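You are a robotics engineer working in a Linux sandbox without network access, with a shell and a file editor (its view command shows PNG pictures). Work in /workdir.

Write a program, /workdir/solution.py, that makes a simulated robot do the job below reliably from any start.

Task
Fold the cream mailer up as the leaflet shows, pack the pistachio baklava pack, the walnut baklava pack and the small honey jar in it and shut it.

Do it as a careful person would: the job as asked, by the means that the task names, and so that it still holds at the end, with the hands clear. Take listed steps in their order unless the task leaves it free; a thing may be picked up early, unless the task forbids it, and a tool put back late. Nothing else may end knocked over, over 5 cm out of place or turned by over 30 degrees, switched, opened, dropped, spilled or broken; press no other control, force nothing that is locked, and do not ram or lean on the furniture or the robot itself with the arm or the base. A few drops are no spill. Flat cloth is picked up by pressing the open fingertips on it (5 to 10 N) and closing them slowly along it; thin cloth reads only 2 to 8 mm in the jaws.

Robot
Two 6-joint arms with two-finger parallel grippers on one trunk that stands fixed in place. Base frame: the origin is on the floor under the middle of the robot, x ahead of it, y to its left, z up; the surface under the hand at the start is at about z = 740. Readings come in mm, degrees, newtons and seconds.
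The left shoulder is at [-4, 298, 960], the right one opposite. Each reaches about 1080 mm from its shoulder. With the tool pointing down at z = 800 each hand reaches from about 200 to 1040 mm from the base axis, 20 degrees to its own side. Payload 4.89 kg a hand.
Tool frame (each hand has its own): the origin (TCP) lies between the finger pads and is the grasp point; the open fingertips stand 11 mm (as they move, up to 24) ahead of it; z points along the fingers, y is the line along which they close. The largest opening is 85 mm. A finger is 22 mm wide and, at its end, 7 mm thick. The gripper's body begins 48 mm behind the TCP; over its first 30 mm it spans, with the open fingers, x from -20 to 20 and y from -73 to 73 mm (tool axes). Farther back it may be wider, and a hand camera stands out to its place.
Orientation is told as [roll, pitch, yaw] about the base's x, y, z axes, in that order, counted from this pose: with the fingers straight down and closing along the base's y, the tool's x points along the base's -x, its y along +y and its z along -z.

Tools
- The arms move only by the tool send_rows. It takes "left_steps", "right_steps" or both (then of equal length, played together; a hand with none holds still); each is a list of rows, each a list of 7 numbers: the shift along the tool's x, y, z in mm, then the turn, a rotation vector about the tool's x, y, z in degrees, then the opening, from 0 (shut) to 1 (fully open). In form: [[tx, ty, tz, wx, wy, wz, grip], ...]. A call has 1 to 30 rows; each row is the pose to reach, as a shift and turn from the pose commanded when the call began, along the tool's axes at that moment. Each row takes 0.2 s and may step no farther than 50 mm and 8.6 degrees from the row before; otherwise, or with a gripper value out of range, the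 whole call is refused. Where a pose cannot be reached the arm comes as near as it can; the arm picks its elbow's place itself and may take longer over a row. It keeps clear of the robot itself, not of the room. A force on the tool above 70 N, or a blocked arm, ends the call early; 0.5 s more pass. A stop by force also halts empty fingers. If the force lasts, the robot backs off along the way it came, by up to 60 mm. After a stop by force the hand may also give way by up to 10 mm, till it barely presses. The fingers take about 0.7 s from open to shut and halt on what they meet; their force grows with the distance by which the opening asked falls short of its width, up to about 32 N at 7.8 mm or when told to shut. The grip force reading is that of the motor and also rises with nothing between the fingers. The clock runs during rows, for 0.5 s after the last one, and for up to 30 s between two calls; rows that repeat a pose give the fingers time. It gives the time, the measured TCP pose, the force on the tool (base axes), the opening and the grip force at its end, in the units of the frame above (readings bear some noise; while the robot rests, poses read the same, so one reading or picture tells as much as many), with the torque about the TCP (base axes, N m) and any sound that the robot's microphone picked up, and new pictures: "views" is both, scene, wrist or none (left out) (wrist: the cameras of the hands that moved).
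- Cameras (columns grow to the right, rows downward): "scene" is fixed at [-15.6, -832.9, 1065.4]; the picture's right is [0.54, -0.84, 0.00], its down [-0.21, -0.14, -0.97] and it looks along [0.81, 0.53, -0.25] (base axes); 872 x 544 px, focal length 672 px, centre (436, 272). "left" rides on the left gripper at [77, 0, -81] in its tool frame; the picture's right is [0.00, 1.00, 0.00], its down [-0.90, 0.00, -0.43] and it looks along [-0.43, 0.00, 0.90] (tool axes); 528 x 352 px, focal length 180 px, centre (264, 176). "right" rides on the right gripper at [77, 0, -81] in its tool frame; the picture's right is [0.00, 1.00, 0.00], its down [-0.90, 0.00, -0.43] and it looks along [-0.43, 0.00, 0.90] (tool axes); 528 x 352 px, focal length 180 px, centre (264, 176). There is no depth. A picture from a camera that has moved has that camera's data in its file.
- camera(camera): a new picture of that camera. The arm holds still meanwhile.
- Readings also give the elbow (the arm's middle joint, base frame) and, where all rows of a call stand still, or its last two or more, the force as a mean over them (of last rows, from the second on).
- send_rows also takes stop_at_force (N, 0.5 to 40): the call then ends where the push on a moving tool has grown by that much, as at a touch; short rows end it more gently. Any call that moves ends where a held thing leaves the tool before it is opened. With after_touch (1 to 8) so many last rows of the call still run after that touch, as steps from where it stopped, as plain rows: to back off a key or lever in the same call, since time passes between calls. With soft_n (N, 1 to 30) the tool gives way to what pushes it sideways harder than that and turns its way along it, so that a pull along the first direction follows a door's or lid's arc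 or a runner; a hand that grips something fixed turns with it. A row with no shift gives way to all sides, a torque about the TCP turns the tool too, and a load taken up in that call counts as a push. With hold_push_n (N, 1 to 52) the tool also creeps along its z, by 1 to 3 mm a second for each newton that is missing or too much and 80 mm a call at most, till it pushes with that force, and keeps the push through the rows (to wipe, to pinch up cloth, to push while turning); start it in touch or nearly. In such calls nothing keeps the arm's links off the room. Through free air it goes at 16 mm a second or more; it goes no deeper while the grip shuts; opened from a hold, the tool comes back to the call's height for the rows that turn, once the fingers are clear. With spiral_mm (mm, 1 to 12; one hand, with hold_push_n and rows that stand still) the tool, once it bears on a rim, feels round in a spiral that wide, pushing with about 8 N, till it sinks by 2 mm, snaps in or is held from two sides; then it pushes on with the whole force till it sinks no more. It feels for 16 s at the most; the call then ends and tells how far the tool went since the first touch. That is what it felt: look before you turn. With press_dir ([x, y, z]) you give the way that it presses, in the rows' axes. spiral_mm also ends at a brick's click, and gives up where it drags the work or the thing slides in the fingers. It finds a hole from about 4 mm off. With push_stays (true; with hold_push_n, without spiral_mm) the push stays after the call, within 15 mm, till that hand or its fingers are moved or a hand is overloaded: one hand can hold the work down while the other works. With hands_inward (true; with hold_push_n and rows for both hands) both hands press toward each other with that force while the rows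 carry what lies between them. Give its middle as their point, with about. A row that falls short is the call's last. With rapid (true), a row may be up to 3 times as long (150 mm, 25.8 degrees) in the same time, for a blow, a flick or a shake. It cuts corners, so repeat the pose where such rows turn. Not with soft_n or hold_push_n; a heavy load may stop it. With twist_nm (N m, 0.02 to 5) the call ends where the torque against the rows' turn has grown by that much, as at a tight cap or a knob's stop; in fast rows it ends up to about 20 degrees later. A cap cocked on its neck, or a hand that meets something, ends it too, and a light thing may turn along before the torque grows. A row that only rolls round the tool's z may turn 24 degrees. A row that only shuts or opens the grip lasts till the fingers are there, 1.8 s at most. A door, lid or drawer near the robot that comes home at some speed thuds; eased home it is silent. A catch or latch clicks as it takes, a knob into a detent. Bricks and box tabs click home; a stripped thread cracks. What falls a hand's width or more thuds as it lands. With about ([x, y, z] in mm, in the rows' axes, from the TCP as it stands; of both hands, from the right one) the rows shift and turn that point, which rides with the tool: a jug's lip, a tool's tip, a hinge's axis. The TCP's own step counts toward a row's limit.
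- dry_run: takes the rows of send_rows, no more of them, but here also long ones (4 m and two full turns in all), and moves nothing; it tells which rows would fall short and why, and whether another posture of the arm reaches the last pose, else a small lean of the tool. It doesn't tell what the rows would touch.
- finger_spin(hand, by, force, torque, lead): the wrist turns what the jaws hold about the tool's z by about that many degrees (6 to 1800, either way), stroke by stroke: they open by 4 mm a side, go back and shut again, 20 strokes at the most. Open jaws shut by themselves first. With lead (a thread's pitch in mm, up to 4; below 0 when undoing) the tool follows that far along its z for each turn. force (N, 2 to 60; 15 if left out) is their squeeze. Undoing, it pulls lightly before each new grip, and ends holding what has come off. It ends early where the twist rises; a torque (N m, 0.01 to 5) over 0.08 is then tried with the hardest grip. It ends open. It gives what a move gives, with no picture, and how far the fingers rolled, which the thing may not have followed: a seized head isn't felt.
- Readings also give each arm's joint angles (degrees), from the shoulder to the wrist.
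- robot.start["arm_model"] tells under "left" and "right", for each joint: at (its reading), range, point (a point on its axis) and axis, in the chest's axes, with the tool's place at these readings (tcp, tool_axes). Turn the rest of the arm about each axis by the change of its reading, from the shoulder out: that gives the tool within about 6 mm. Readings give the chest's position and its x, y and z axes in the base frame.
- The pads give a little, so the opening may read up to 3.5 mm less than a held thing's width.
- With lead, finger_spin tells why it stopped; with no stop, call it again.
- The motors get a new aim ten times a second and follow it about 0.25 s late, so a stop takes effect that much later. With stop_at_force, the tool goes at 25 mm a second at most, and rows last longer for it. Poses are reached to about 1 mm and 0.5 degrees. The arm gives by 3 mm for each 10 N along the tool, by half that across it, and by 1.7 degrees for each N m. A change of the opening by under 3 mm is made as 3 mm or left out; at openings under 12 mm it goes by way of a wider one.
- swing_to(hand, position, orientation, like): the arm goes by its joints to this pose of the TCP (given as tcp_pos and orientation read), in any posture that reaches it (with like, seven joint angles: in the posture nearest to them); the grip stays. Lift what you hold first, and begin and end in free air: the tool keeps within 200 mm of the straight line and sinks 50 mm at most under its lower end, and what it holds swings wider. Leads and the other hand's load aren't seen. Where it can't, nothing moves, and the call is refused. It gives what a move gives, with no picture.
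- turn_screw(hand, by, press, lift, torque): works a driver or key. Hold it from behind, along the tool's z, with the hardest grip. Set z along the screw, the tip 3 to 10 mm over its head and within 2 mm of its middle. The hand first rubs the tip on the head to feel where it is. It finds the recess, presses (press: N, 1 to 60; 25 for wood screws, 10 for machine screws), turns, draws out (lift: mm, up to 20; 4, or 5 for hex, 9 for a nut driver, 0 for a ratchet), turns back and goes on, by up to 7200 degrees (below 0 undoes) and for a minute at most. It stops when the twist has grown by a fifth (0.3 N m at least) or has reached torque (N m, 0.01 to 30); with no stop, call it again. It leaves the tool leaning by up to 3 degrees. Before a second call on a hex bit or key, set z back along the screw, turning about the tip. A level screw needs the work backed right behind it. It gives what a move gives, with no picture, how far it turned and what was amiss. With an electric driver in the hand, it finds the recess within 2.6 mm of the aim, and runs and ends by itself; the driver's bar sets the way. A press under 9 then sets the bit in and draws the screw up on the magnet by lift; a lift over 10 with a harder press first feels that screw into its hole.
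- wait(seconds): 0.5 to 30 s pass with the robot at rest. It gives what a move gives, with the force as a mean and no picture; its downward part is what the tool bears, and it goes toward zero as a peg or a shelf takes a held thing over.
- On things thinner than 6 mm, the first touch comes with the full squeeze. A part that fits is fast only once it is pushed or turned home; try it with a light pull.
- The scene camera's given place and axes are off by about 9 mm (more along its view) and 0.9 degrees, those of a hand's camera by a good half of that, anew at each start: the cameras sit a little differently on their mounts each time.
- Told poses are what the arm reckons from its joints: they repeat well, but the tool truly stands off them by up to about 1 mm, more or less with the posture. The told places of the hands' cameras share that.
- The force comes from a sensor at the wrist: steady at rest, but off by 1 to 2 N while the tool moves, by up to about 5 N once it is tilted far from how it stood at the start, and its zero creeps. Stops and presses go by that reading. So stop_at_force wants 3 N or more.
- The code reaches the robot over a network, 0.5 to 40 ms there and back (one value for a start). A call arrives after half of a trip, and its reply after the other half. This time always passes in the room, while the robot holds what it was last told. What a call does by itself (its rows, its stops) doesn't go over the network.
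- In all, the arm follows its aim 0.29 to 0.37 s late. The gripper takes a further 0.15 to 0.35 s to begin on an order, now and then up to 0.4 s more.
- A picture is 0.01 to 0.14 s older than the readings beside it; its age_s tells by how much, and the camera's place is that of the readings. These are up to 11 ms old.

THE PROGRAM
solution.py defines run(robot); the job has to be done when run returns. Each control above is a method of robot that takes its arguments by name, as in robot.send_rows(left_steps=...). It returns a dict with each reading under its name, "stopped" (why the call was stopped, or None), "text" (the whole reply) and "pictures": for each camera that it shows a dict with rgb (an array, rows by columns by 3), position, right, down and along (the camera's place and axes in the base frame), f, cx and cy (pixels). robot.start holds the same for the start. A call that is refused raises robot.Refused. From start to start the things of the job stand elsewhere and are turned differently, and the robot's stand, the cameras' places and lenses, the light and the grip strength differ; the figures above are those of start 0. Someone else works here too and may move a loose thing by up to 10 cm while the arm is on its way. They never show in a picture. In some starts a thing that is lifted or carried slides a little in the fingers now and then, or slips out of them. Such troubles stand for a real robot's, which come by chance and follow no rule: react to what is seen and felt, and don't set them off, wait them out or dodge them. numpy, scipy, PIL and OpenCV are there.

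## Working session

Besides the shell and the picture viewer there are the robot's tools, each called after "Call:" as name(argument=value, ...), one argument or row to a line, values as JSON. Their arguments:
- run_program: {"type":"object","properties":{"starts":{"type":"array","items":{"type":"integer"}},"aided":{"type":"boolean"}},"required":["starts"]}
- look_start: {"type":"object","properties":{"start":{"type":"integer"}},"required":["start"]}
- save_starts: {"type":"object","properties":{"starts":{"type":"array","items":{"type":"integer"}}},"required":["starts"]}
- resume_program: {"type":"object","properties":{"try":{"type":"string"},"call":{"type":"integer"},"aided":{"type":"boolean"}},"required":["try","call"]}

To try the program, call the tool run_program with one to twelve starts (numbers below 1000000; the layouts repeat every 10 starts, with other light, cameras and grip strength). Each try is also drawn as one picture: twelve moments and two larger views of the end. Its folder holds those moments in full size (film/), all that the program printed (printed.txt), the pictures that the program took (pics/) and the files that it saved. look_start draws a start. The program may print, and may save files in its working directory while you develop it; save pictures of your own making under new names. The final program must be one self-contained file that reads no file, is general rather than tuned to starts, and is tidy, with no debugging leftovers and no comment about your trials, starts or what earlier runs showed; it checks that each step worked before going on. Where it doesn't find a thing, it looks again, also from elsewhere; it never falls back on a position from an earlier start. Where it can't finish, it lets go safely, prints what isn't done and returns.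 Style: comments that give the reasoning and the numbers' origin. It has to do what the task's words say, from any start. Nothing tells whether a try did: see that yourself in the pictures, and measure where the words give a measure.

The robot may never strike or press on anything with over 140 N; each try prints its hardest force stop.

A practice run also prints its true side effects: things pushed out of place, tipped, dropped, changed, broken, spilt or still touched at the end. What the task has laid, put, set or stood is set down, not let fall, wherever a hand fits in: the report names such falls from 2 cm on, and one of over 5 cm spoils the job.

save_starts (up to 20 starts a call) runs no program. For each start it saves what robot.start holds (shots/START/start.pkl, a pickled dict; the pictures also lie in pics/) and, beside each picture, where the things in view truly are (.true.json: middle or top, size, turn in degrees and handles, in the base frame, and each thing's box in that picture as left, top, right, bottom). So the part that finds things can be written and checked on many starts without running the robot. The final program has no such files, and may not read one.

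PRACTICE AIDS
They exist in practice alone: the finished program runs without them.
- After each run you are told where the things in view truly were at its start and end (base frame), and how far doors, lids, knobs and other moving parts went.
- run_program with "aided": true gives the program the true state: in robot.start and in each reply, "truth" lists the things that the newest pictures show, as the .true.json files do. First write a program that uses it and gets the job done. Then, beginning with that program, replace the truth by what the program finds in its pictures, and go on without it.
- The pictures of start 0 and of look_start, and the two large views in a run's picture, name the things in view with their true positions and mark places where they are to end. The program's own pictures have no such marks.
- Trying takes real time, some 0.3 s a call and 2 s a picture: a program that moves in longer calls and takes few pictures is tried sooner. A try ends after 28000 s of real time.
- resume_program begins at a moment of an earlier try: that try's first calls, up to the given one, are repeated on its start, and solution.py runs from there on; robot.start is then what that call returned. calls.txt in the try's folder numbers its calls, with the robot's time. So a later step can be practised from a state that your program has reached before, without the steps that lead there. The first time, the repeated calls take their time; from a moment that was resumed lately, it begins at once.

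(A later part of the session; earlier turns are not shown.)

```bash
cd /workdir; ls; wc -l src/*.py dev/*.py
```

```text
dev
geo0.py
pics
runs
shots
solution.py
src
start0
view
  147 src/10_geom.py
   75 src/20_card.py
   24 src/25_push.py
  193 src/30_vision.py
   87 src/35_items.py
  116 src/40_arms.py
   47 src/45_moves.py
  184 src/50_scene.py
  112 src/60_job.py
   72 dev/cal1.py
   24 dev/e1.py
   23 dev/e2.py
   21 dev/e3.py
   37 dev/e4.py
   22 dev/e5.py
   17 dev/e6.py
   20 dev/e7.py
    1 dev/extra.py
   45 dev/hooks.py
  108 dev/lib.py
   11 dev/load.py
    9 dev/mk.py
    9 dev/o1.py
   96 dev/opt.py
   12 dev/rect.py
   15 dev/rect2.py
   18 dev/sil.py
   12 dev/t1.py
   16 dev/t2.py
   18 dev/t3.py
   27 dev/t4.py
   10 dev/t5.py
   26 dev/tab.py
 1654 total
```

```bash
cd /workdir; cat src/10_geom.py src/20_card.py src/25_push.py
```

```text
import cv2
import numpy as np
from scipy.optimize import least_squares
from scipy.spatial import cKDTree
from scipy.spatial.transform import Rotation

# ---------------------------------------------------------------- geometry (mm, degrees)

X, Y, Z = np.eye(3)
TABLE = 740.0
HANDS = ('left', 'right')
OTHER = {'left': 'right', 'right': 'left'}
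HAND_OF = {-1: 'left', 1: 'right'}      # each hand works on its own side of the box
TOOL_DOWN = np.diag([-1.0, 1.0, -1.0])  # tool axes at orientation [0, 0, 0]


class Trouble(Exception):
    """A step cannot be finished."""


def norm(v):
    return float(np.linalg.norm(v))


def unit(v):
    return np.asarray(v, float) / norm(v)


def wrap(angle, period=360):
    return (angle + period / 2) % period - period / 2


def turn(axis, angle):
    return cv2.Rodrigues(unit(axis) * np.radians(angle))[0]


def turn_vector(R):
    return Rotation.from_matrix(R).as_rotvec(degrees=True)


def axes_from(along, camera):
    """Tool axes with the fingers pointing `along` and the camera's side toward `camera`."""
    z = unit(along)
    x = unit(np.asarray(camera, float) - z * (z @ camera))
    return np.column_stack([x, np.cross(z, x), z])


def leaning(direction, angle):
    """Finger direction that is `angle` off straight down, toward a level direction."""
    a = np.radians(angle)
    return unit([direction[0], direction[1], 0]) * np.sin(a) - Z * np.cos(a)


def on_table(pose, points):
    """Base-frame place of points given relative to a pose (x, y, yaw) on the table."""
    return np.asarray(points, float) @ turn(Z, pose[2]).T + [pose[0], pose[1], TABLE]


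def relative(pose, points):
    return (np.asarray(points, float) - [pose[0], pose[1], TABLE]) @ turn(Z, pose[2])


def along_outline(corners, spacing):
    """Points along a closed counter-clockwise outline, and their outward normals."""
    points, normals = [], []
    for a, b in zip(corners, np.roll(corners, -1, axis=0)):
        n = max(1, round(norm(b - a) / spacing))
        d = unit(b - a)
        points += [a + (b - a) * (i + 0.5) / n for i in range(n)]
        normals += [(d[1], -d[0])] * n
    return np.array(points), np.array(normals)


def depth_in(corners, points):
    """How far plane points lie inside a convex counter-clockwise outline (below 0: outside)."""
    sides = np.roll(corners, -1, axis=0) - corners
    inward = sides[:, ::-1] * [-1, 1] / np.linalg.norm(sides, axis=1, keepdims=True)
    return (points[..., :2] @ inward.T - (corners * inward).sum(1)).min(-1)


# ---------------------------------------------------------------- the arms
# Lengths from the arm model: upper arm 425, forearm 392, then offsets of 134 and 100,
# and 242 from the last wrist joint to the TCP.

SHOULDER = {'left': np.array([60.0, 420, 960]), 'right': np.array([60.0, -420, 960])}
WRIST_SIDE = {'left': -134.0, 'right': 134.0}
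FULL_STRETCH = 425.0 + 392.0


def wrist_link(hand, tcp, along):
    """Direction of the 100 mm wrist link, and the forearm's end as seen from the shoulder."""
    wrist = tcp - 242 * along - SHOULDER[hand]
    side = WRIST_SIDE[hand]
    swing = np.arctan2(wrist[1], wrist[0]) - np.arcsin(side / max(140, norm(wrist[:2])))
    across = np.array([-np.sin(swing), np.cos(swing), 0])
    link = unit(np.cross(along, across))
    return link, wrist - side * across - 100 * link


def stretch(hand, tcp, R):
    return norm(wrist_link(hand, tcp, R[:, 2])[1])


def spin_of(hand, tcp, R):
    """Angle of the last joint: 0 with the camera toward the arm, stops at 175 either way."""
    back = -wrist_link(hand, tcp, R[:, 2])[0]
    return np.degrees(np.arctan2(np.cross(back, R[:, 0]) @ R[:, 2], back @ R[:, 0]))


def with_spin(hand, tcp, along, spin):
    return axes_from(along, turn(along, spin) @ -wrist_link(hand, tcp, along)[0])


def tip_ahead(gap):
    """Fingertips ahead of the TCP: 11 when open, 24 when shut, on links 57.5 long."""
    return np.sqrt(57.5 ** 2 - (gap / 2 - 5.5) ** 2) - 33.1


CAMERA_MOUNT = np.array([77.0, 0, -81])
BOX_CORNERS = np.array([(x, y, z) for x in (-1, 1) for y in (-1, 1) for z in (-1, 1)], float)


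def gripper_parts(gap):
    """The hand as boxes (middle, axes, half sizes) in the tool frame, from its silhouette."""
    def block(x0, x1, half_y, z0, z1):
        return (np.array([x0 + x1, 0, z0 + z1]) / 2, np.eye(3),
                np.array([(x1 - x0) / 2, half_y, (z1 - z0) / 2]))

    def bar(a, b, half_x, half_y):
        a, b = np.r_[0, a], np.r_[0, b]
        return (a + b) / 2, axes_from(b - a, X), np.array([half_x, half_y, norm(b - a) / 2])

    parts = []
    y, tip = gap / 2, tip_ahead(gap)
    knuckle_y, knuckle_z = 57 + 5.5 * np.sqrt(gap / 85), -65 - 24.5 * gap / 85
    for s in (1, -1):
        parts += [bar((s * (y + 4), tip), (s * (y + 4), tip - 38), 11, 4),              # pad
                  bar((s * (y + 10), tip - 6), (s * (y + 10), tip - 45), 9, 3.5),        # its back
                  bar((s * (y + 3), tip - 43), (s * (y + 30), tip - 53), 13, 6.5),       # links
                  bar((s * (y + 25.5), tip - 51), (s * (knuckle_y + 2), knuckle_z - 4), 13, 6),
                  bar((s * (y + 7.5), tip - 41), (s * 13, -80), 18.5, 6),
                  bar((s * (knuckle_y + 4), knuckle_z), (s * 30, -84), 13, 8)]
    tilted = turn(Y, -25)
    return parts + [block(-14, 14, 25, -65, -48), block(-15, 15, 42, -100, -62),        # palm
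                    block(-36, 36, 36, -250, -100), block(-53, -29, 15, -121, -79),     # wrist, plug
                    (np.array([52.0, 0, -112]), tilted, np.array([22.0, 8, 6])),        # camera's arm
                    (np.array([80.0, 0, -96]), tilted, np.array([14.0, 15, 14]))]       # camera


# ---------------------------------------------------------------- the mailer
# Box frame: origin on the table under the middle of the floor, x to the right, y toward the
# lid. Panels are given as they lie in the flat blank, measured in pictures from above.

CARD = 3.0
WALL_Y, LID_Y, TUCK_Y = 56.5, 117.5, 226.8      # creases across the blank
EAR_X, WING_X = 89.7, 81.2                      # creases along it
OUTER_X, TOP_X, INNER_X = 93.3, 154.2, 161.1


def convex(points):
    return cv2.convexHull(np.array(points, np.float32))[:, 0].astype(float)


def build_panels():
    """name: (parent, point on the crease, crease axis, outline); parents come first."""
    def both(half):
        return [(s * x, y) for x, y in half for s in (1, -1)]

    def panel(parent, crease, away, outline):
        return parent, np.array([*crease, CARD / 2]), np.cross(away, Z), convex(outline)

    panels = {
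        'floor': panel(None, (0, 0), X, both([(OUTER_X, -WALL_Y), (OUTER_X, WALL_Y)])),
        'front': panel('floor', (0, -WALL_Y), -Y, both([(EAR_X, -WALL_Y), (EAR_X, -LID_Y)])),
        'back': panel('floor', (0, WALL_Y), Y, both([(EAR_X, WALL_Y), (EAR_X, LID_Y)])),
        'lid': panel('back', (0, LID_Y), Y, both([(WING_X, LID_Y), (WING_X, TUCK_Y)])),
        'tuck': panel('lid', (0, TUCK_Y), Y, both([(77.5, TUCK_Y), (77.3, 264), (72, 277), (59, 282)])),
    }
    ear = [(EAR_X, 60), (142, 60), (142, 100), (117, 114), (EAR_X, 115.5)]
    wing = [(WING_X, 119.5), (101, 126.5), (113, 137), (124.5, 151), (133.8, 168),
            (133.8, 202.5), (WING_X, 221)]
    for s in (1, -1):
        def side(parent, x, outline):
            return panel(parent, (s * x, 0), s * X, [(s * a, b) for a, b in outline])

        def strip(x0, half0, x1, half1):
            return [(x0, -half0), (x0, half0), (x1, -half1), (x1, half1)]

        panels['front ear', s] = side('front', EAR_X, [(x, -y) for x, y in ear])
        panels['back ear', s] = side('back', EAR_X, ear)
        panels['wing', s] = side('lid', WING_X, wing)
        panels['outer', s] = side('floor', OUTER_X, strip(OUTER_X, 58, TOP_X, 58))
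        panels['top', s] = side(('outer', s), TOP_X, strip(TOP_X, 54, INNER_X, 54))
        panels['inner', s] = side(('top', s), INNER_X, strip(INNER_X, 53.8, 220, 51))
    return panels


PANELS = build_panels()


def placed(angles):
    """For each panel the turn and shift that carry it from the flat blank to its folded place."""
    frames = {None: (np.eye(3), np.zeros(3))}
    for name, (parent, crease, axis, _) in PANELS.items():
        R, t = frames[parent]
        fold = turn(axis, angles.get(name, 0.0))
        frames[name] = R @ fold, t + R @ (crease - fold @ crease)
    return frames


def flat_outline(spacing):
    """Points and outward normals on the rim of the flat blank, away from cuts between panels."""
    rim = [along_outline(p[3], spacing) for p in PANELS.values()]
    points, normals = (np.vstack(part) for part in zip(*rim))
    free = np.all([depth_in(p[3], points + 6 * normals) < -1 for p in PANELS.values()], axis=0)
    free &= np.hypot(points[:, 0], points[:, 1] + LID_Y) > 14      # the thumb notch
    free &= (abs(points[:, 0]) < 219) | (abs(abs(points[:, 1]) - 30) > 13)      # the tabs
    n = free.sum()
    return np.c_[points[free], np.full(n, CARD)], np.c_[normals[free], np.zeros(n)]


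RIM, RIM_NORMALS = flat_outline(5)


def fingertip_on(point, push, R, gap=0.0):
    """TCP at which the leading corner of the fingertips touches `point`, pushing along `push`."""
    # An edge or face that lies within 6 degrees of the card bears along its whole width.
    lead = np.clip(R.T @ push / 0.1, -1, 1)
    return point - R @ [11 * lead[0], (gap / 2 + 7.5) * lead[1], tip_ahead(gap)]


def between(keys, at):
    """Row of a table of keys (first column ascending) at `at`; the last six columns are the
    finger and camera directions, which come back as tool axes."""
    keys = np.array(keys, float)
    i = min(max(np.searchsorted(keys[:, 0], at) - 1, 0), len(keys) - 2)
    share = np.clip((at - keys[i, 0]) / (keys[i + 1, 0] - keys[i, 0]), 0, 1)
    a, b = (axes_from(k[-6:-3], k[-3:]) for k in keys[i:i + 2])
    R = a @ cv2.Rodrigues(np.radians(turn_vector(a.T @ b)) * share)[0]
    return (keys[i] + (keys[i + 1] - keys[i]) * share)[1:-6], R


def mirrored(side, tcp, R):
    """A right-hand pose in the box frame, carried over to the given side."""
    flip = np.array([side, 1, 1])
    return tcp * flip, axes_from(R[:, 2] * flip, R[:, 0] * flip)
```

```bash
cd /workdir; cat src/40_arms.py src/45_moves.py
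```

```text
# ---------------------------------------------------------------- moving

def blend(hand, start, end, stride, degrees=8.0):
    """Poses from `start` to `end`, `stride` mm and `degrees` apart at most.

    The finger direction and the last joint are blended, so that joint never meets its stop.
    """
    (p0, R0), (p1, R1) = start, end
    spins = spin_of(hand, p0, R0), spin_of(hand, p1, R1)
    change = turn_vector(R0.T @ R1)
    count = int(max(1, np.ceil(norm(p1 - p0) / stride), np.ceil(norm(change) / degrees)))
    while True:
        poses = []
        for u in np.arange(1, count + 1) / count:
            p = p0 + (p1 - p0) * u
            if norm(change) < 20 and abs(spins[1] - spins[0]) < 90:
                poses.append((p, R0 @ cv2.Rodrigues(np.radians(change) * u)[0]))
            else:
                along = unit(R0[:, 2] + (R1[:, 2] - R0[:, 2]) * u)
                poses.append((p, with_spin(hand, p, along, spins[0] + (spins[1] - spins[0]) * u)))
        turns = [norm(turn_vector(a[1].T @ b[1])) for a, b in zip([start] + poses, poses)]
        if max(turns) <= 8.3 or count > 200:        # a row may turn 8.6 degrees
            return poses
        count += 1 + count // 8


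def distance_to_hand(points, tcp, R, gap):
    """Least distance from the points to the hand."""
    local = (points - tcp) @ R
    local = local[np.linalg.norm(local - [0, 0, -100], axis=1) < 230]
    least = 80.0
    for middle, axes, half in gripper_parts(gap) if len(local) else ():
        beyond = np.maximum(abs((local - middle) @ axes) - half, 0)
        least = min(least, np.sqrt((beyond ** 2).sum(1).min()))
    return least


def hand_points(tcp, R, gap):
    """Points on the hand: the corners of its parts and the thirds of their long edges."""
    spots = np.vstack([BOX_CORNERS, BOX_CORNERS * [1, 1, 1 / 3]])
    return tcp + np.vstack([m + (spots * half) @ axes.T for m, axes, half in gripper_parts(gap)]) @ R.T


class Arms:
    """The robot's controls in terms of base-frame poses (TCP, axes) and openings in mm."""

    def __init__(self, robot):
        self.robot = robot
        self.readings = dict(robot.start)
        self.aim = {hand: self.pose(hand) for hand in HANDS}
        self.opening = {hand: min(self.gap(hand), 85.0) for hand in HANDS}
        self.fix = {camera: np.zeros(6) for camera in (*HANDS, 'scene')}

    def take(self, reply):
        self.readings.update({k: v for k, v in reply.items() if v is not None})
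        return reply

    def pose(self, hand):
        tilt = Rotation.from_euler('xyz', self.readings[hand + '_orientation'], degrees=True)
        return np.array(self.readings[hand + '_tcp_pos'], float), tilt.as_matrix() @ TOOL_DOWN

    def gap(self, hand):
        return float(self.readings[hand + '_finger_gap'])

    def force(self, hand):
        return np.array(self.readings[hand + '_ft_force'], float)

    def view(self, camera, picture=None):
        if picture is None:
            picture = self.take(self.robot.camera(camera=camera))['pictures'][camera]
        hands = {hand: (*self.pose(hand), self.gap(hand)) for hand in HANDS}
        return View(camera, picture, hands, self.fix[camera])

    def move(self, hand, way, stride=20.0, rest=0, **options):
        """Go through poses (TCP, axes[, opening]), `stride` mm a row, then stay for `rest` rows."""
        steps, here, opening = [], self.aim[hand], self.opening[hand]
        for tcp, R, *asked in way:
            part = blend(hand, here, (tcp, R), stride)
            openings = np.linspace(opening, asked[0] if asked else opening, len(part) + 1)[1:]
            steps += [(*pose, g) for pose, g in zip(part, openings)]
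            here, opening = (tcp, R), openings[-1]
        steps += [(*here, opening)] * rest
        while steps:
            p0, R0 = self.aim[hand]
            # A turn vector is only clear below 180 degrees, so a long turn takes two calls.
            count = next((i for i, s in enumerate(steps[:30]) if norm(turn_vector(R0.T @ s[1])) > 160), 30)
            part, steps = steps[:count], steps[count:]
            rows = [np.r_[R0.T @ (p - p0), turn_vector(R0.T @ R), np.clip(g / 85, 0, 1)].tolist()
                    for p, R, g in part]
            reply = self.take(self.robot.send_rows(**{hand + '_steps': rows}, **options))
            self.aim[hand], self.opening[hand] = part[-1][:2], part[-1][2]
            if reply['stopped'] or 'hold_push_n' in options:
                self.aim[hand] = self.pose(hand)
            if reply['stopped']:
                break
        return reply

    def fly(self, hand, way, stride=45.0, rest=1):
        """Move through free air, where the pose reached is the best reckoning of the aim."""
        reply = self.move(hand, way, stride, rest)
        self.aim[hand] = self.pose(hand)
        return reply

    def grip(self, hand, opening):
        return self.move(hand, [(*self.aim[hand], opening)])

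    def shift(self, hand, by, stride=20.0):
        tcp, R = self.aim[hand]
        return self.fly(hand, [(tcp + by, R)], stride)

    def press(self, hand, newtons):
        """From just above the work, press down and keep pressing while the other hand moves."""
        down = (self.aim[hand][1].T @ -Z).tolist()
        return self.move(hand, [], rest=7, hold_push_n=newtons, press_dir=down, push_stays=True)


# ---------------------------------------------------------------- the folds, as hand poses
# All are given for the right hand in the box frame and mirrored for the left. The finger and
# camera directions in the tables come from a search for the widest clearance between the
# hand's boxes and the card, within both arms' reach.
#
# A crease springs back by 0.455 of its bend plus 4 degrees, and by 63 degrees at most
# (measured by bending and letting go). To stay upright it has to be bent to about 150.

EDGE_Y = -32.0      # the table's edge under the blank: the front wall and a strip hang over it


def rest_angle(peak):
    return max(0.545 * peak - 4.3, peak - 63.3, 0.0)


def on_panel(angles, name, x, y):
    """A point of a panel's outer face (as placed in the flat blank), and the way into the card."""
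    R, t = placed(angles)[name]
    return R @ [x, y, 0] + t, R[:, 2]


def pushing(keys, name, angle, angles=None):
    """Hand pose that holds a panel at `angle`; keys: (angle, x, y, fingers, camera)."""
    (x, y), R = between(keys, angle)
    return fingertip_on(*on_panel({**(angles or {}), name: angle}, name, x, y), R), R


# The hand slips under the lid's corner like a spatula and works in toward the wall itself, so
# that the lid's own crease stays fresh.
BACK_KEYS = [(35, 77, 135, -0.81, -0.37, -0.46, -0.31, -0.39, 0.87),
             (60, 75, 112, -0.78, -0.41, -0.47, -0.10, -0.66, 0.74),
             (90, 74, 106, -0.74, -0.46, -0.49, 0.31, -0.88, 0.36),
             (120, 55, 106, -0.59, -0.39, -0.70, 0.45, -0.89, 0.11),
             (150, 42, 106, -0.51, -0.33, -0.80, 0.53, -0.85, 0.01)]
LOW_HAND = axes_from(leaning(Y, 76), -Z)    # flat enough to stay under the overbent lid


def low_hold(y, height=0.0):
    return fingertip_on(np.array([0, y, CARD + height]), -Z, LOW_HAND, 85), LOW_HAND


def see_saw(edge_y, tilt):
    """The low hand pressing the overhang down, so that the blank tips up about the table's edge."""
    point = np.array([0, edge_y, 0]) + turn(X, tilt) @ [0, -35, CARD]
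    return fingertip_on(point, -Z, LOW_HAND, 85), LOW_HAND
```

```bash
cd /workdir; cat src/50_scene.py src/60_job.py
```

```text
# ---------------------------------------------------------------- knowing the scene, getting about

def panel_points(corners):
    low, high = corners.min(0), corners.max(0)
    grid = np.stack(np.meshgrid(*(np.arange(a + 5, b, 10) for a, b in zip(low, high))), -1).reshape(-1, 2)
    points = np.vstack([corners, along_outline(corners, 6)[0], grid[depth_in(corners, grid) > 3]])
    return np.c_[points, np.full(len(points), CARD / 2)]


PANEL_POINTS = {name: panel_points(panel[3]) for name, panel in PANELS.items()}


def card_points(angles):
    frames = placed(angles)
    return np.vstack([points @ frames[name][0].T + frames[name][1] for name, points in PANEL_POINTS.items()])


def thing_points(name, pose):
    shape = THINGS[name][0]
    rim = along_outline(convex(shape[:, :2]), 8)[0]
    return on_table(pose, prism(np.vstack([rim, rim / 2]), shape[:, 2].max()))


class Scene:
    """What is known of the table, the mailer and the things, and how the hands get about in it."""

    def __init__(self, robot):
        self.arms = Arms(robot)
        self.box = None         # the mailer's pose
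        self.angles = {}        # its creases; none listed lie flat
        self.edge = None        # a pose on the table's edge
        self.things = {}        # name: pose

    def in_base(self, side, tcp, R, box=None):
        """Base-frame pose of a right-hand pose in the box frame, mirrored to `side`."""
        box = self.box if box is None else box
        tcp, R = mirrored(side, tcp, R)
        return on_table(box, tcp), turn(Z, box[2]) @ R

    def obstacles(self, hand):
        other = OTHER[hand]
        points = [hand_points(*self.arms.pose(other), self.arms.opening[other])]
        if self.box is not None:
            points.append(on_table(self.box, card_points(self.angles)))
        return np.vstack(points + [thing_points(*item) for item in self.things.items()])

    def clearance(self, hand, pose, gap, obstacles):
        """Room round the hand at a pose; below 0 where the arm cannot reach it."""
        points = hand_points(*pose, gap)
        over = points[:, 2] - TABLE
        if self.edge is not None:
            over = np.maximum(over, -relative(self.edge, points)[:, 1])
        return min(distance_to_hand(obstacles, *pose, gap), over.min(),
                   4 * (FULL_STRETCH - 3 - stretch(hand, *pose)))

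    def travel(self, hand, tcp, R, gap):
        """Take a hand to a pose by the shortest of some detours that keeps it clear."""
        arms, obstacles = self.arms, self.obstacles(hand)
        start, end = arms.aim[hand], (tcp, R)
        gaps = {arms.opening[hand], gap}

        def room(poses):
            return min(self.clearance(hand, pose, g, obstacles) for pose in poses for g in gaps)

        def eased(pose, up, back):
            homeward = unit((SHOULDER[hand] - pose[0]) * [1, 1, 0])
            return pose[0] + up * Z + back * homeward, pose[1]

        wanted = min(25, room([start, end]) - 2)
        best = (-1e9, None)
        for up, back in ((0, 0), (50, 0), (30, 60), (110, 30), (60, 140), (190, 70), (150, 200), (280, 130)):
            corners = [eased(start, up, back), eased(end, up, back), end] if up else [end]
            poses = [p for a, b in zip([start] + corners, corners) for p in blend(hand, a, b, 18)]
            best = max(best, (room(poses), corners), key=lambda b: b[0])
            if best[0] >= wanted:
                break
        if best[0] < min(wanted, 2):
            raise Trouble(f'the {hand} hand finds no free way')
        way = [(*corner, gap) for corner in best[1]]
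        for _ in range(2):
            arms.fly(hand, way, rest=2)
            if norm(arms.pose(hand)[0] - tcp) < 3:
                return
            way = way[-1:]
        raise Trouble(f'the {hand} hand does not get where it should')

    def look(self, hand, target, distance=330, tilt=0, spin=0):
        """A hand camera's view of a point, in the part of the picture that the fingers leave free."""
        toward = unit([-0.27, 0, 1])
        while True:
            tcp = target + 250 * Z
            for _ in range(3):
                R = with_spin(hand, tcp, leaning(target - SHOULDER[hand], tilt), spin)
                tcp = target - R @ (CAMERA_MOUNT + distance * toward)
            if stretch(hand, tcp, R) < FULL_STRETCH - 30 or tilt > 55:
                break
            tilt += 4
        self.travel(hand, tcp, R, 85)
        return self.arms.view(hand)

    def park(self, hand):
        """Out of the other hand's way: short of the box, to the arm's own side and high up."""
        middle = on_table(self.box, np.zeros(3))
        ahead = unit((middle - SHOULDER[hand]) * [1, 1, 0])
        outward = np.cross(Z, ahead) * np.sign(SHOULDER[hand][1])
        tcp = middle - 250 * ahead + 110 * outward + 290 * Z
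        self.travel(hand, tcp, with_spin(hand, tcp, leaning(ahead, 10), 0), 85)

    def near_hand(self, point):
        return min(HANDS, key=lambda hand: norm(point[:2] - SHOULDER[hand][:2]))

    # ------------------------------------------------------------ the first survey

    def spot_blank(self):
        """A rough pose of the flat blank: from the pictures at hand, else by looking about."""
        views = [self.arms.view(c, p) for c, p in self.arms.robot.start['pictures'].items()]
        spots = [np.array([x, y, TABLE]) for x in (700, 900) for y in (0, -350, 350)]
        while True:
            pose, match = max(map(search_blank, views), key=lambda found: found[1])
            if match > 0.42:        # clutter alone matches up to 0.35
                return pose
            if not spots:
                raise Trouble('the flat mailer is not to be seen')
            spot = spots.pop(0)
            views = [self.look(self.near_hand(spot), spot, 430)]

    def see_blank(self, hand, distance=380, spin=0):
        """Look at the flat blank and note its pose; gives the view."""
        for attempt in range(4):
            view = self.look(hand, on_table(self.box, 60 * Y), distance + 25 * attempt, 0, spin - 30 * attempt)
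            pose, agreed = fit_blank(view, self.box)
            if agreed < 0.6:
                pose, agreed = fit_blank(view, search_blank(view)[0])
            if agreed > 0.4:
                self.box = pose
                return view
        raise Trouble('the flat mailer is lost from sight')

    def survey(self):
        """Find the blank, true both hand cameras up on it, then find the edge and the things."""
        self.box = self.spot_blank()
        near = self.near_hand(self.box)
        seen = []
        for hand in (OTHER[near], near):
            self.park(OTHER[hand])
            for _ in range(3):      # views that disagree mean that the blank was moved meanwhile
                views, poses = [], []
                for distance, spin in ((340, -65), (400, 0), (340, 65)):
                    views.append(self.see_blank(hand, distance, spin))
                    poses.append(self.box)
                fix, pose, misfit = calibrate(views, poses)
                if misfit < 0.45:
                    break
            else:
                raise Trouble(f'the {hand} camera gives no steady view of the mailer')
            self.arms.fix[hand], self.box = fix, pose
            seen += views
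        self.edge = find_table_edge(seen, self.box)
        if self.edge is None:
            raise Trouble("the table's edge is not to be seen")
        for name in THINGS:
            self.find(name, seen)

    def find(self, name, views=()):
        """Note a thing's pose: from the given views, else by looking along the table."""
        here = relative(self.edge, on_table(self.box, np.zeros(3)))[0]
        first = 1 if name == JAR else -1
        spots = [on_table(self.edge, [here + side * x, y, 0])
                 for x, y in ((300, 150), (330, 330), (480, 150)) for side in (first, -first)]
        if name in self.things:
            spots.insert(0, on_table(self.things.pop(name), np.zeros(3)))
        while True:
            fits = [f for f in (find_thing(view, name, self.edge) for view in views) if f]
            if fits:
                self.things[name] = max(fits, key=lambda f: f[1])[0]
                return self.things[name]
            if not spots:
                raise Trouble(f'the {name} is not to be seen')
            spot = spots.pop(0)
            hand = self.near_hand(spot)
            self.park(OTHER[hand])
            views = [self.look(hand, spot, 330, 15)]


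# ---------------------------------------------------------------- the job

class Job(Scene):
    """The leaflet's steps, the packing and the shutting."""

    side = 1    # the side from which the back wall is raised; the other hand faces the front

    def work(self, side, poses, gap=0, stride=12.0, **options):
        """Lead a hand through right-hand poses in the box frame, mirrored to its `side`."""
        return self.arms.move(HAND_OF[side], [(*self.in_base(side, *p[:2]), p[2] if len(p) > 2 else gap)
                                              for p in poses], stride, **options)

    def approach(self, side, pose, offset, gap=0):
        """Travel to a stand-off `offset` (box frame) from a pose."""
        self.travel(HAND_OF[side], *self.in_base(side, pose[0] + offset, pose[1]), gap)

    def leave(self, side, offset):
        self.arms.shift(HAND_OF[side], turn(Z, self.box[2]) @ (np.array(offset) * [side, 1, 1]))

    def edge_y(self, x=0.0):
        """Where the table's edge passes under the box frame's line at x."""
        a, b = relative(self.box, on_table(self.edge, [[0, 0, 0], [100, 0, 0]]))
        return a[1] + (x - a[0]) * (b[1] - a[1]) / (b[0] - a[0])

    # ------------------------------------------------------------ to the table's edge

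    def slide_room(self, target):
        """Least room between the things and the card while it slides straight to `target`."""
        change = np.r_[target[:2] - self.box[:2], wrap(target[2] - self.box[2])]
        card = cKDTree(card_points(self.angles)[:, :2])
        return {name: min(card.query(relative(self.box + u * change, thing_points(name, pose))[:, :2])[0].min()
                          for u in np.linspace(0.15, 1, 10))
                for name, pose in self.things.items()}

    def edge_place(self):
        """Pose at the table's edge, and side, that leave the arms most reach and the things most room."""
        here = relative(self.edge, on_table(self.box, np.zeros(3)))[0]
        things = np.vstack([thing_points(*item) for item in self.things.items()])
        options = []
        for shift in range(-200, 201, 10):
            target = np.r_[on_table(self.edge, [here + shift, -EDGE_Y, 0])[:2], self.edge[2]]
            room = min(self.slide_room(target).values())
            for side in (1, -1):
                poses = [(s, self.in_base(s, *pose, target)) for s, pose in edge_poses(side)]
                spare = min(FULL_STRETCH - stretch(HAND_OF[s], *pose) for s, pose in poses)
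                free = min(distance_to_hand(things, *pose, 0) for _, pose in poses)
                margins = np.array([spare / 2, room, free])
                options.append((min(margins.min(), 25) + 0.05 * margins.clip(None, 40).sum() - 0.005 * abs(shift),
                                target, side, margins))
        return max(options, key=lambda o: o[0])[1:]

    def slide_blank(self, target):
        """Slide the flat blank under both fingertips, which turn it as well."""
        hand = self.near_hand(target)
        self.park(OTHER[hand])
        change = np.r_[target[:2] - self.box[:2], wrap(target[2] - self.box[2])]
        # Both fingertips must bear, so the hand leans only about their line, across the floor.
        R = axes_from(leaning(Y, 8), -Y)
        tcp = fingertip_on(np.array([0, 15, CARD + 1]), -Z, R, 85)
        self.travel(hand, *self.in_base(1, tcp + 30 * Z, R), 85)
        self.arms.fly(hand, [self.in_base(1, tcp, R)], 15)
        self.arms.press(hand, 10)
        sunk = np.array([0, 0, self.arms.aim[hand][0][2] - TABLE - tcp[2]])
        way = [self.in_base(1, tcp + sunk, R, self.box + u * change) for u in np.linspace(0, 1, 9)[1:]]
        self.arms.move(hand, way, 8, rest=2, hold_push_n=10, press_dir=(R.T @ -Z).tolist())
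        self.arms.shift(hand, 40 * Z)
        self.box = target
        self.see_blank(hand)

    def bring_to_edge(self):
        """Flat card gives a finger no hold, so its front is slid out over the table's edge."""
        target, self.side, margins = self.edge_place()
        print('place', target, self.side, margins)
        for _ in range(4):
            self.slide_blank(target)
            print('slid', self.box - target, self.edge_y(-135), self.edge_y(135))
            if max(abs(self.edge_y(x) - EDGE_Y) for x in (-135, 135)) < 4.5:
                return
        raise Trouble("the mailer is not at the table's edge")

    # ------------------------------------------------------------ step 2: back and front wall

    def raise_back_wall(self):
        side, arms = self.side, self.arms
        edge = self.edge_y()
        start = pushing(BACK_KEYS, 'back', 28)
        self.approach(side, start, [110, 10, 45])
        self.approach(-side, see_saw(edge, 0), [0, -10, 25], 85)
        self.work(-side, [see_saw(edge, tilt) for tilt in (-3, 5, 12, 19, 26, 31, 35)], 85, 6, rest=2)
        self.note('tipped')
        self.work(side, [(start[0] + [45, 5, 0], start[1]), start], rest=1)
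        self.note('under')
        self.work(-side, [see_saw(edge, tilt) for tilt in (28, 20, 12, 4)] + [low_hold(edge - 30, 25)], 85, 6)
        self.note('let go')
        self.work(-side, [low_hold(edge + 16, 25), low_hold(edge + 16, 0)], 85, 8)
        arms.press(HAND_OF[-side], 30)
        self.note('held')
        for a, b in ((32, 60), (60, 90), (90, 150)):
            self.work(side, [pushing(BACK_KEYS, 'back', a) for a in np.linspace(a, b, 8)], rest=2)
            self.note('at %d' % b)
        self.work(side, [pushing(BACK_KEYS, 'back', a) for a in np.linspace(146, 72, 12)], rest=1)
        self.note('rest')
        self.leave(side, [90, 30, 60])
        self.leave(-side, [0, -30, 30])
        self.angles['back'] = 86


def edge_poses(side):
    """(hand's side, pose) for the most stretched and lowest poses at the table's edge."""
    return [(side, pushing(BACK_KEYS, 'back', a)) for a in (28, 45, 70)] + [(-side, low_hold(-16))]
```

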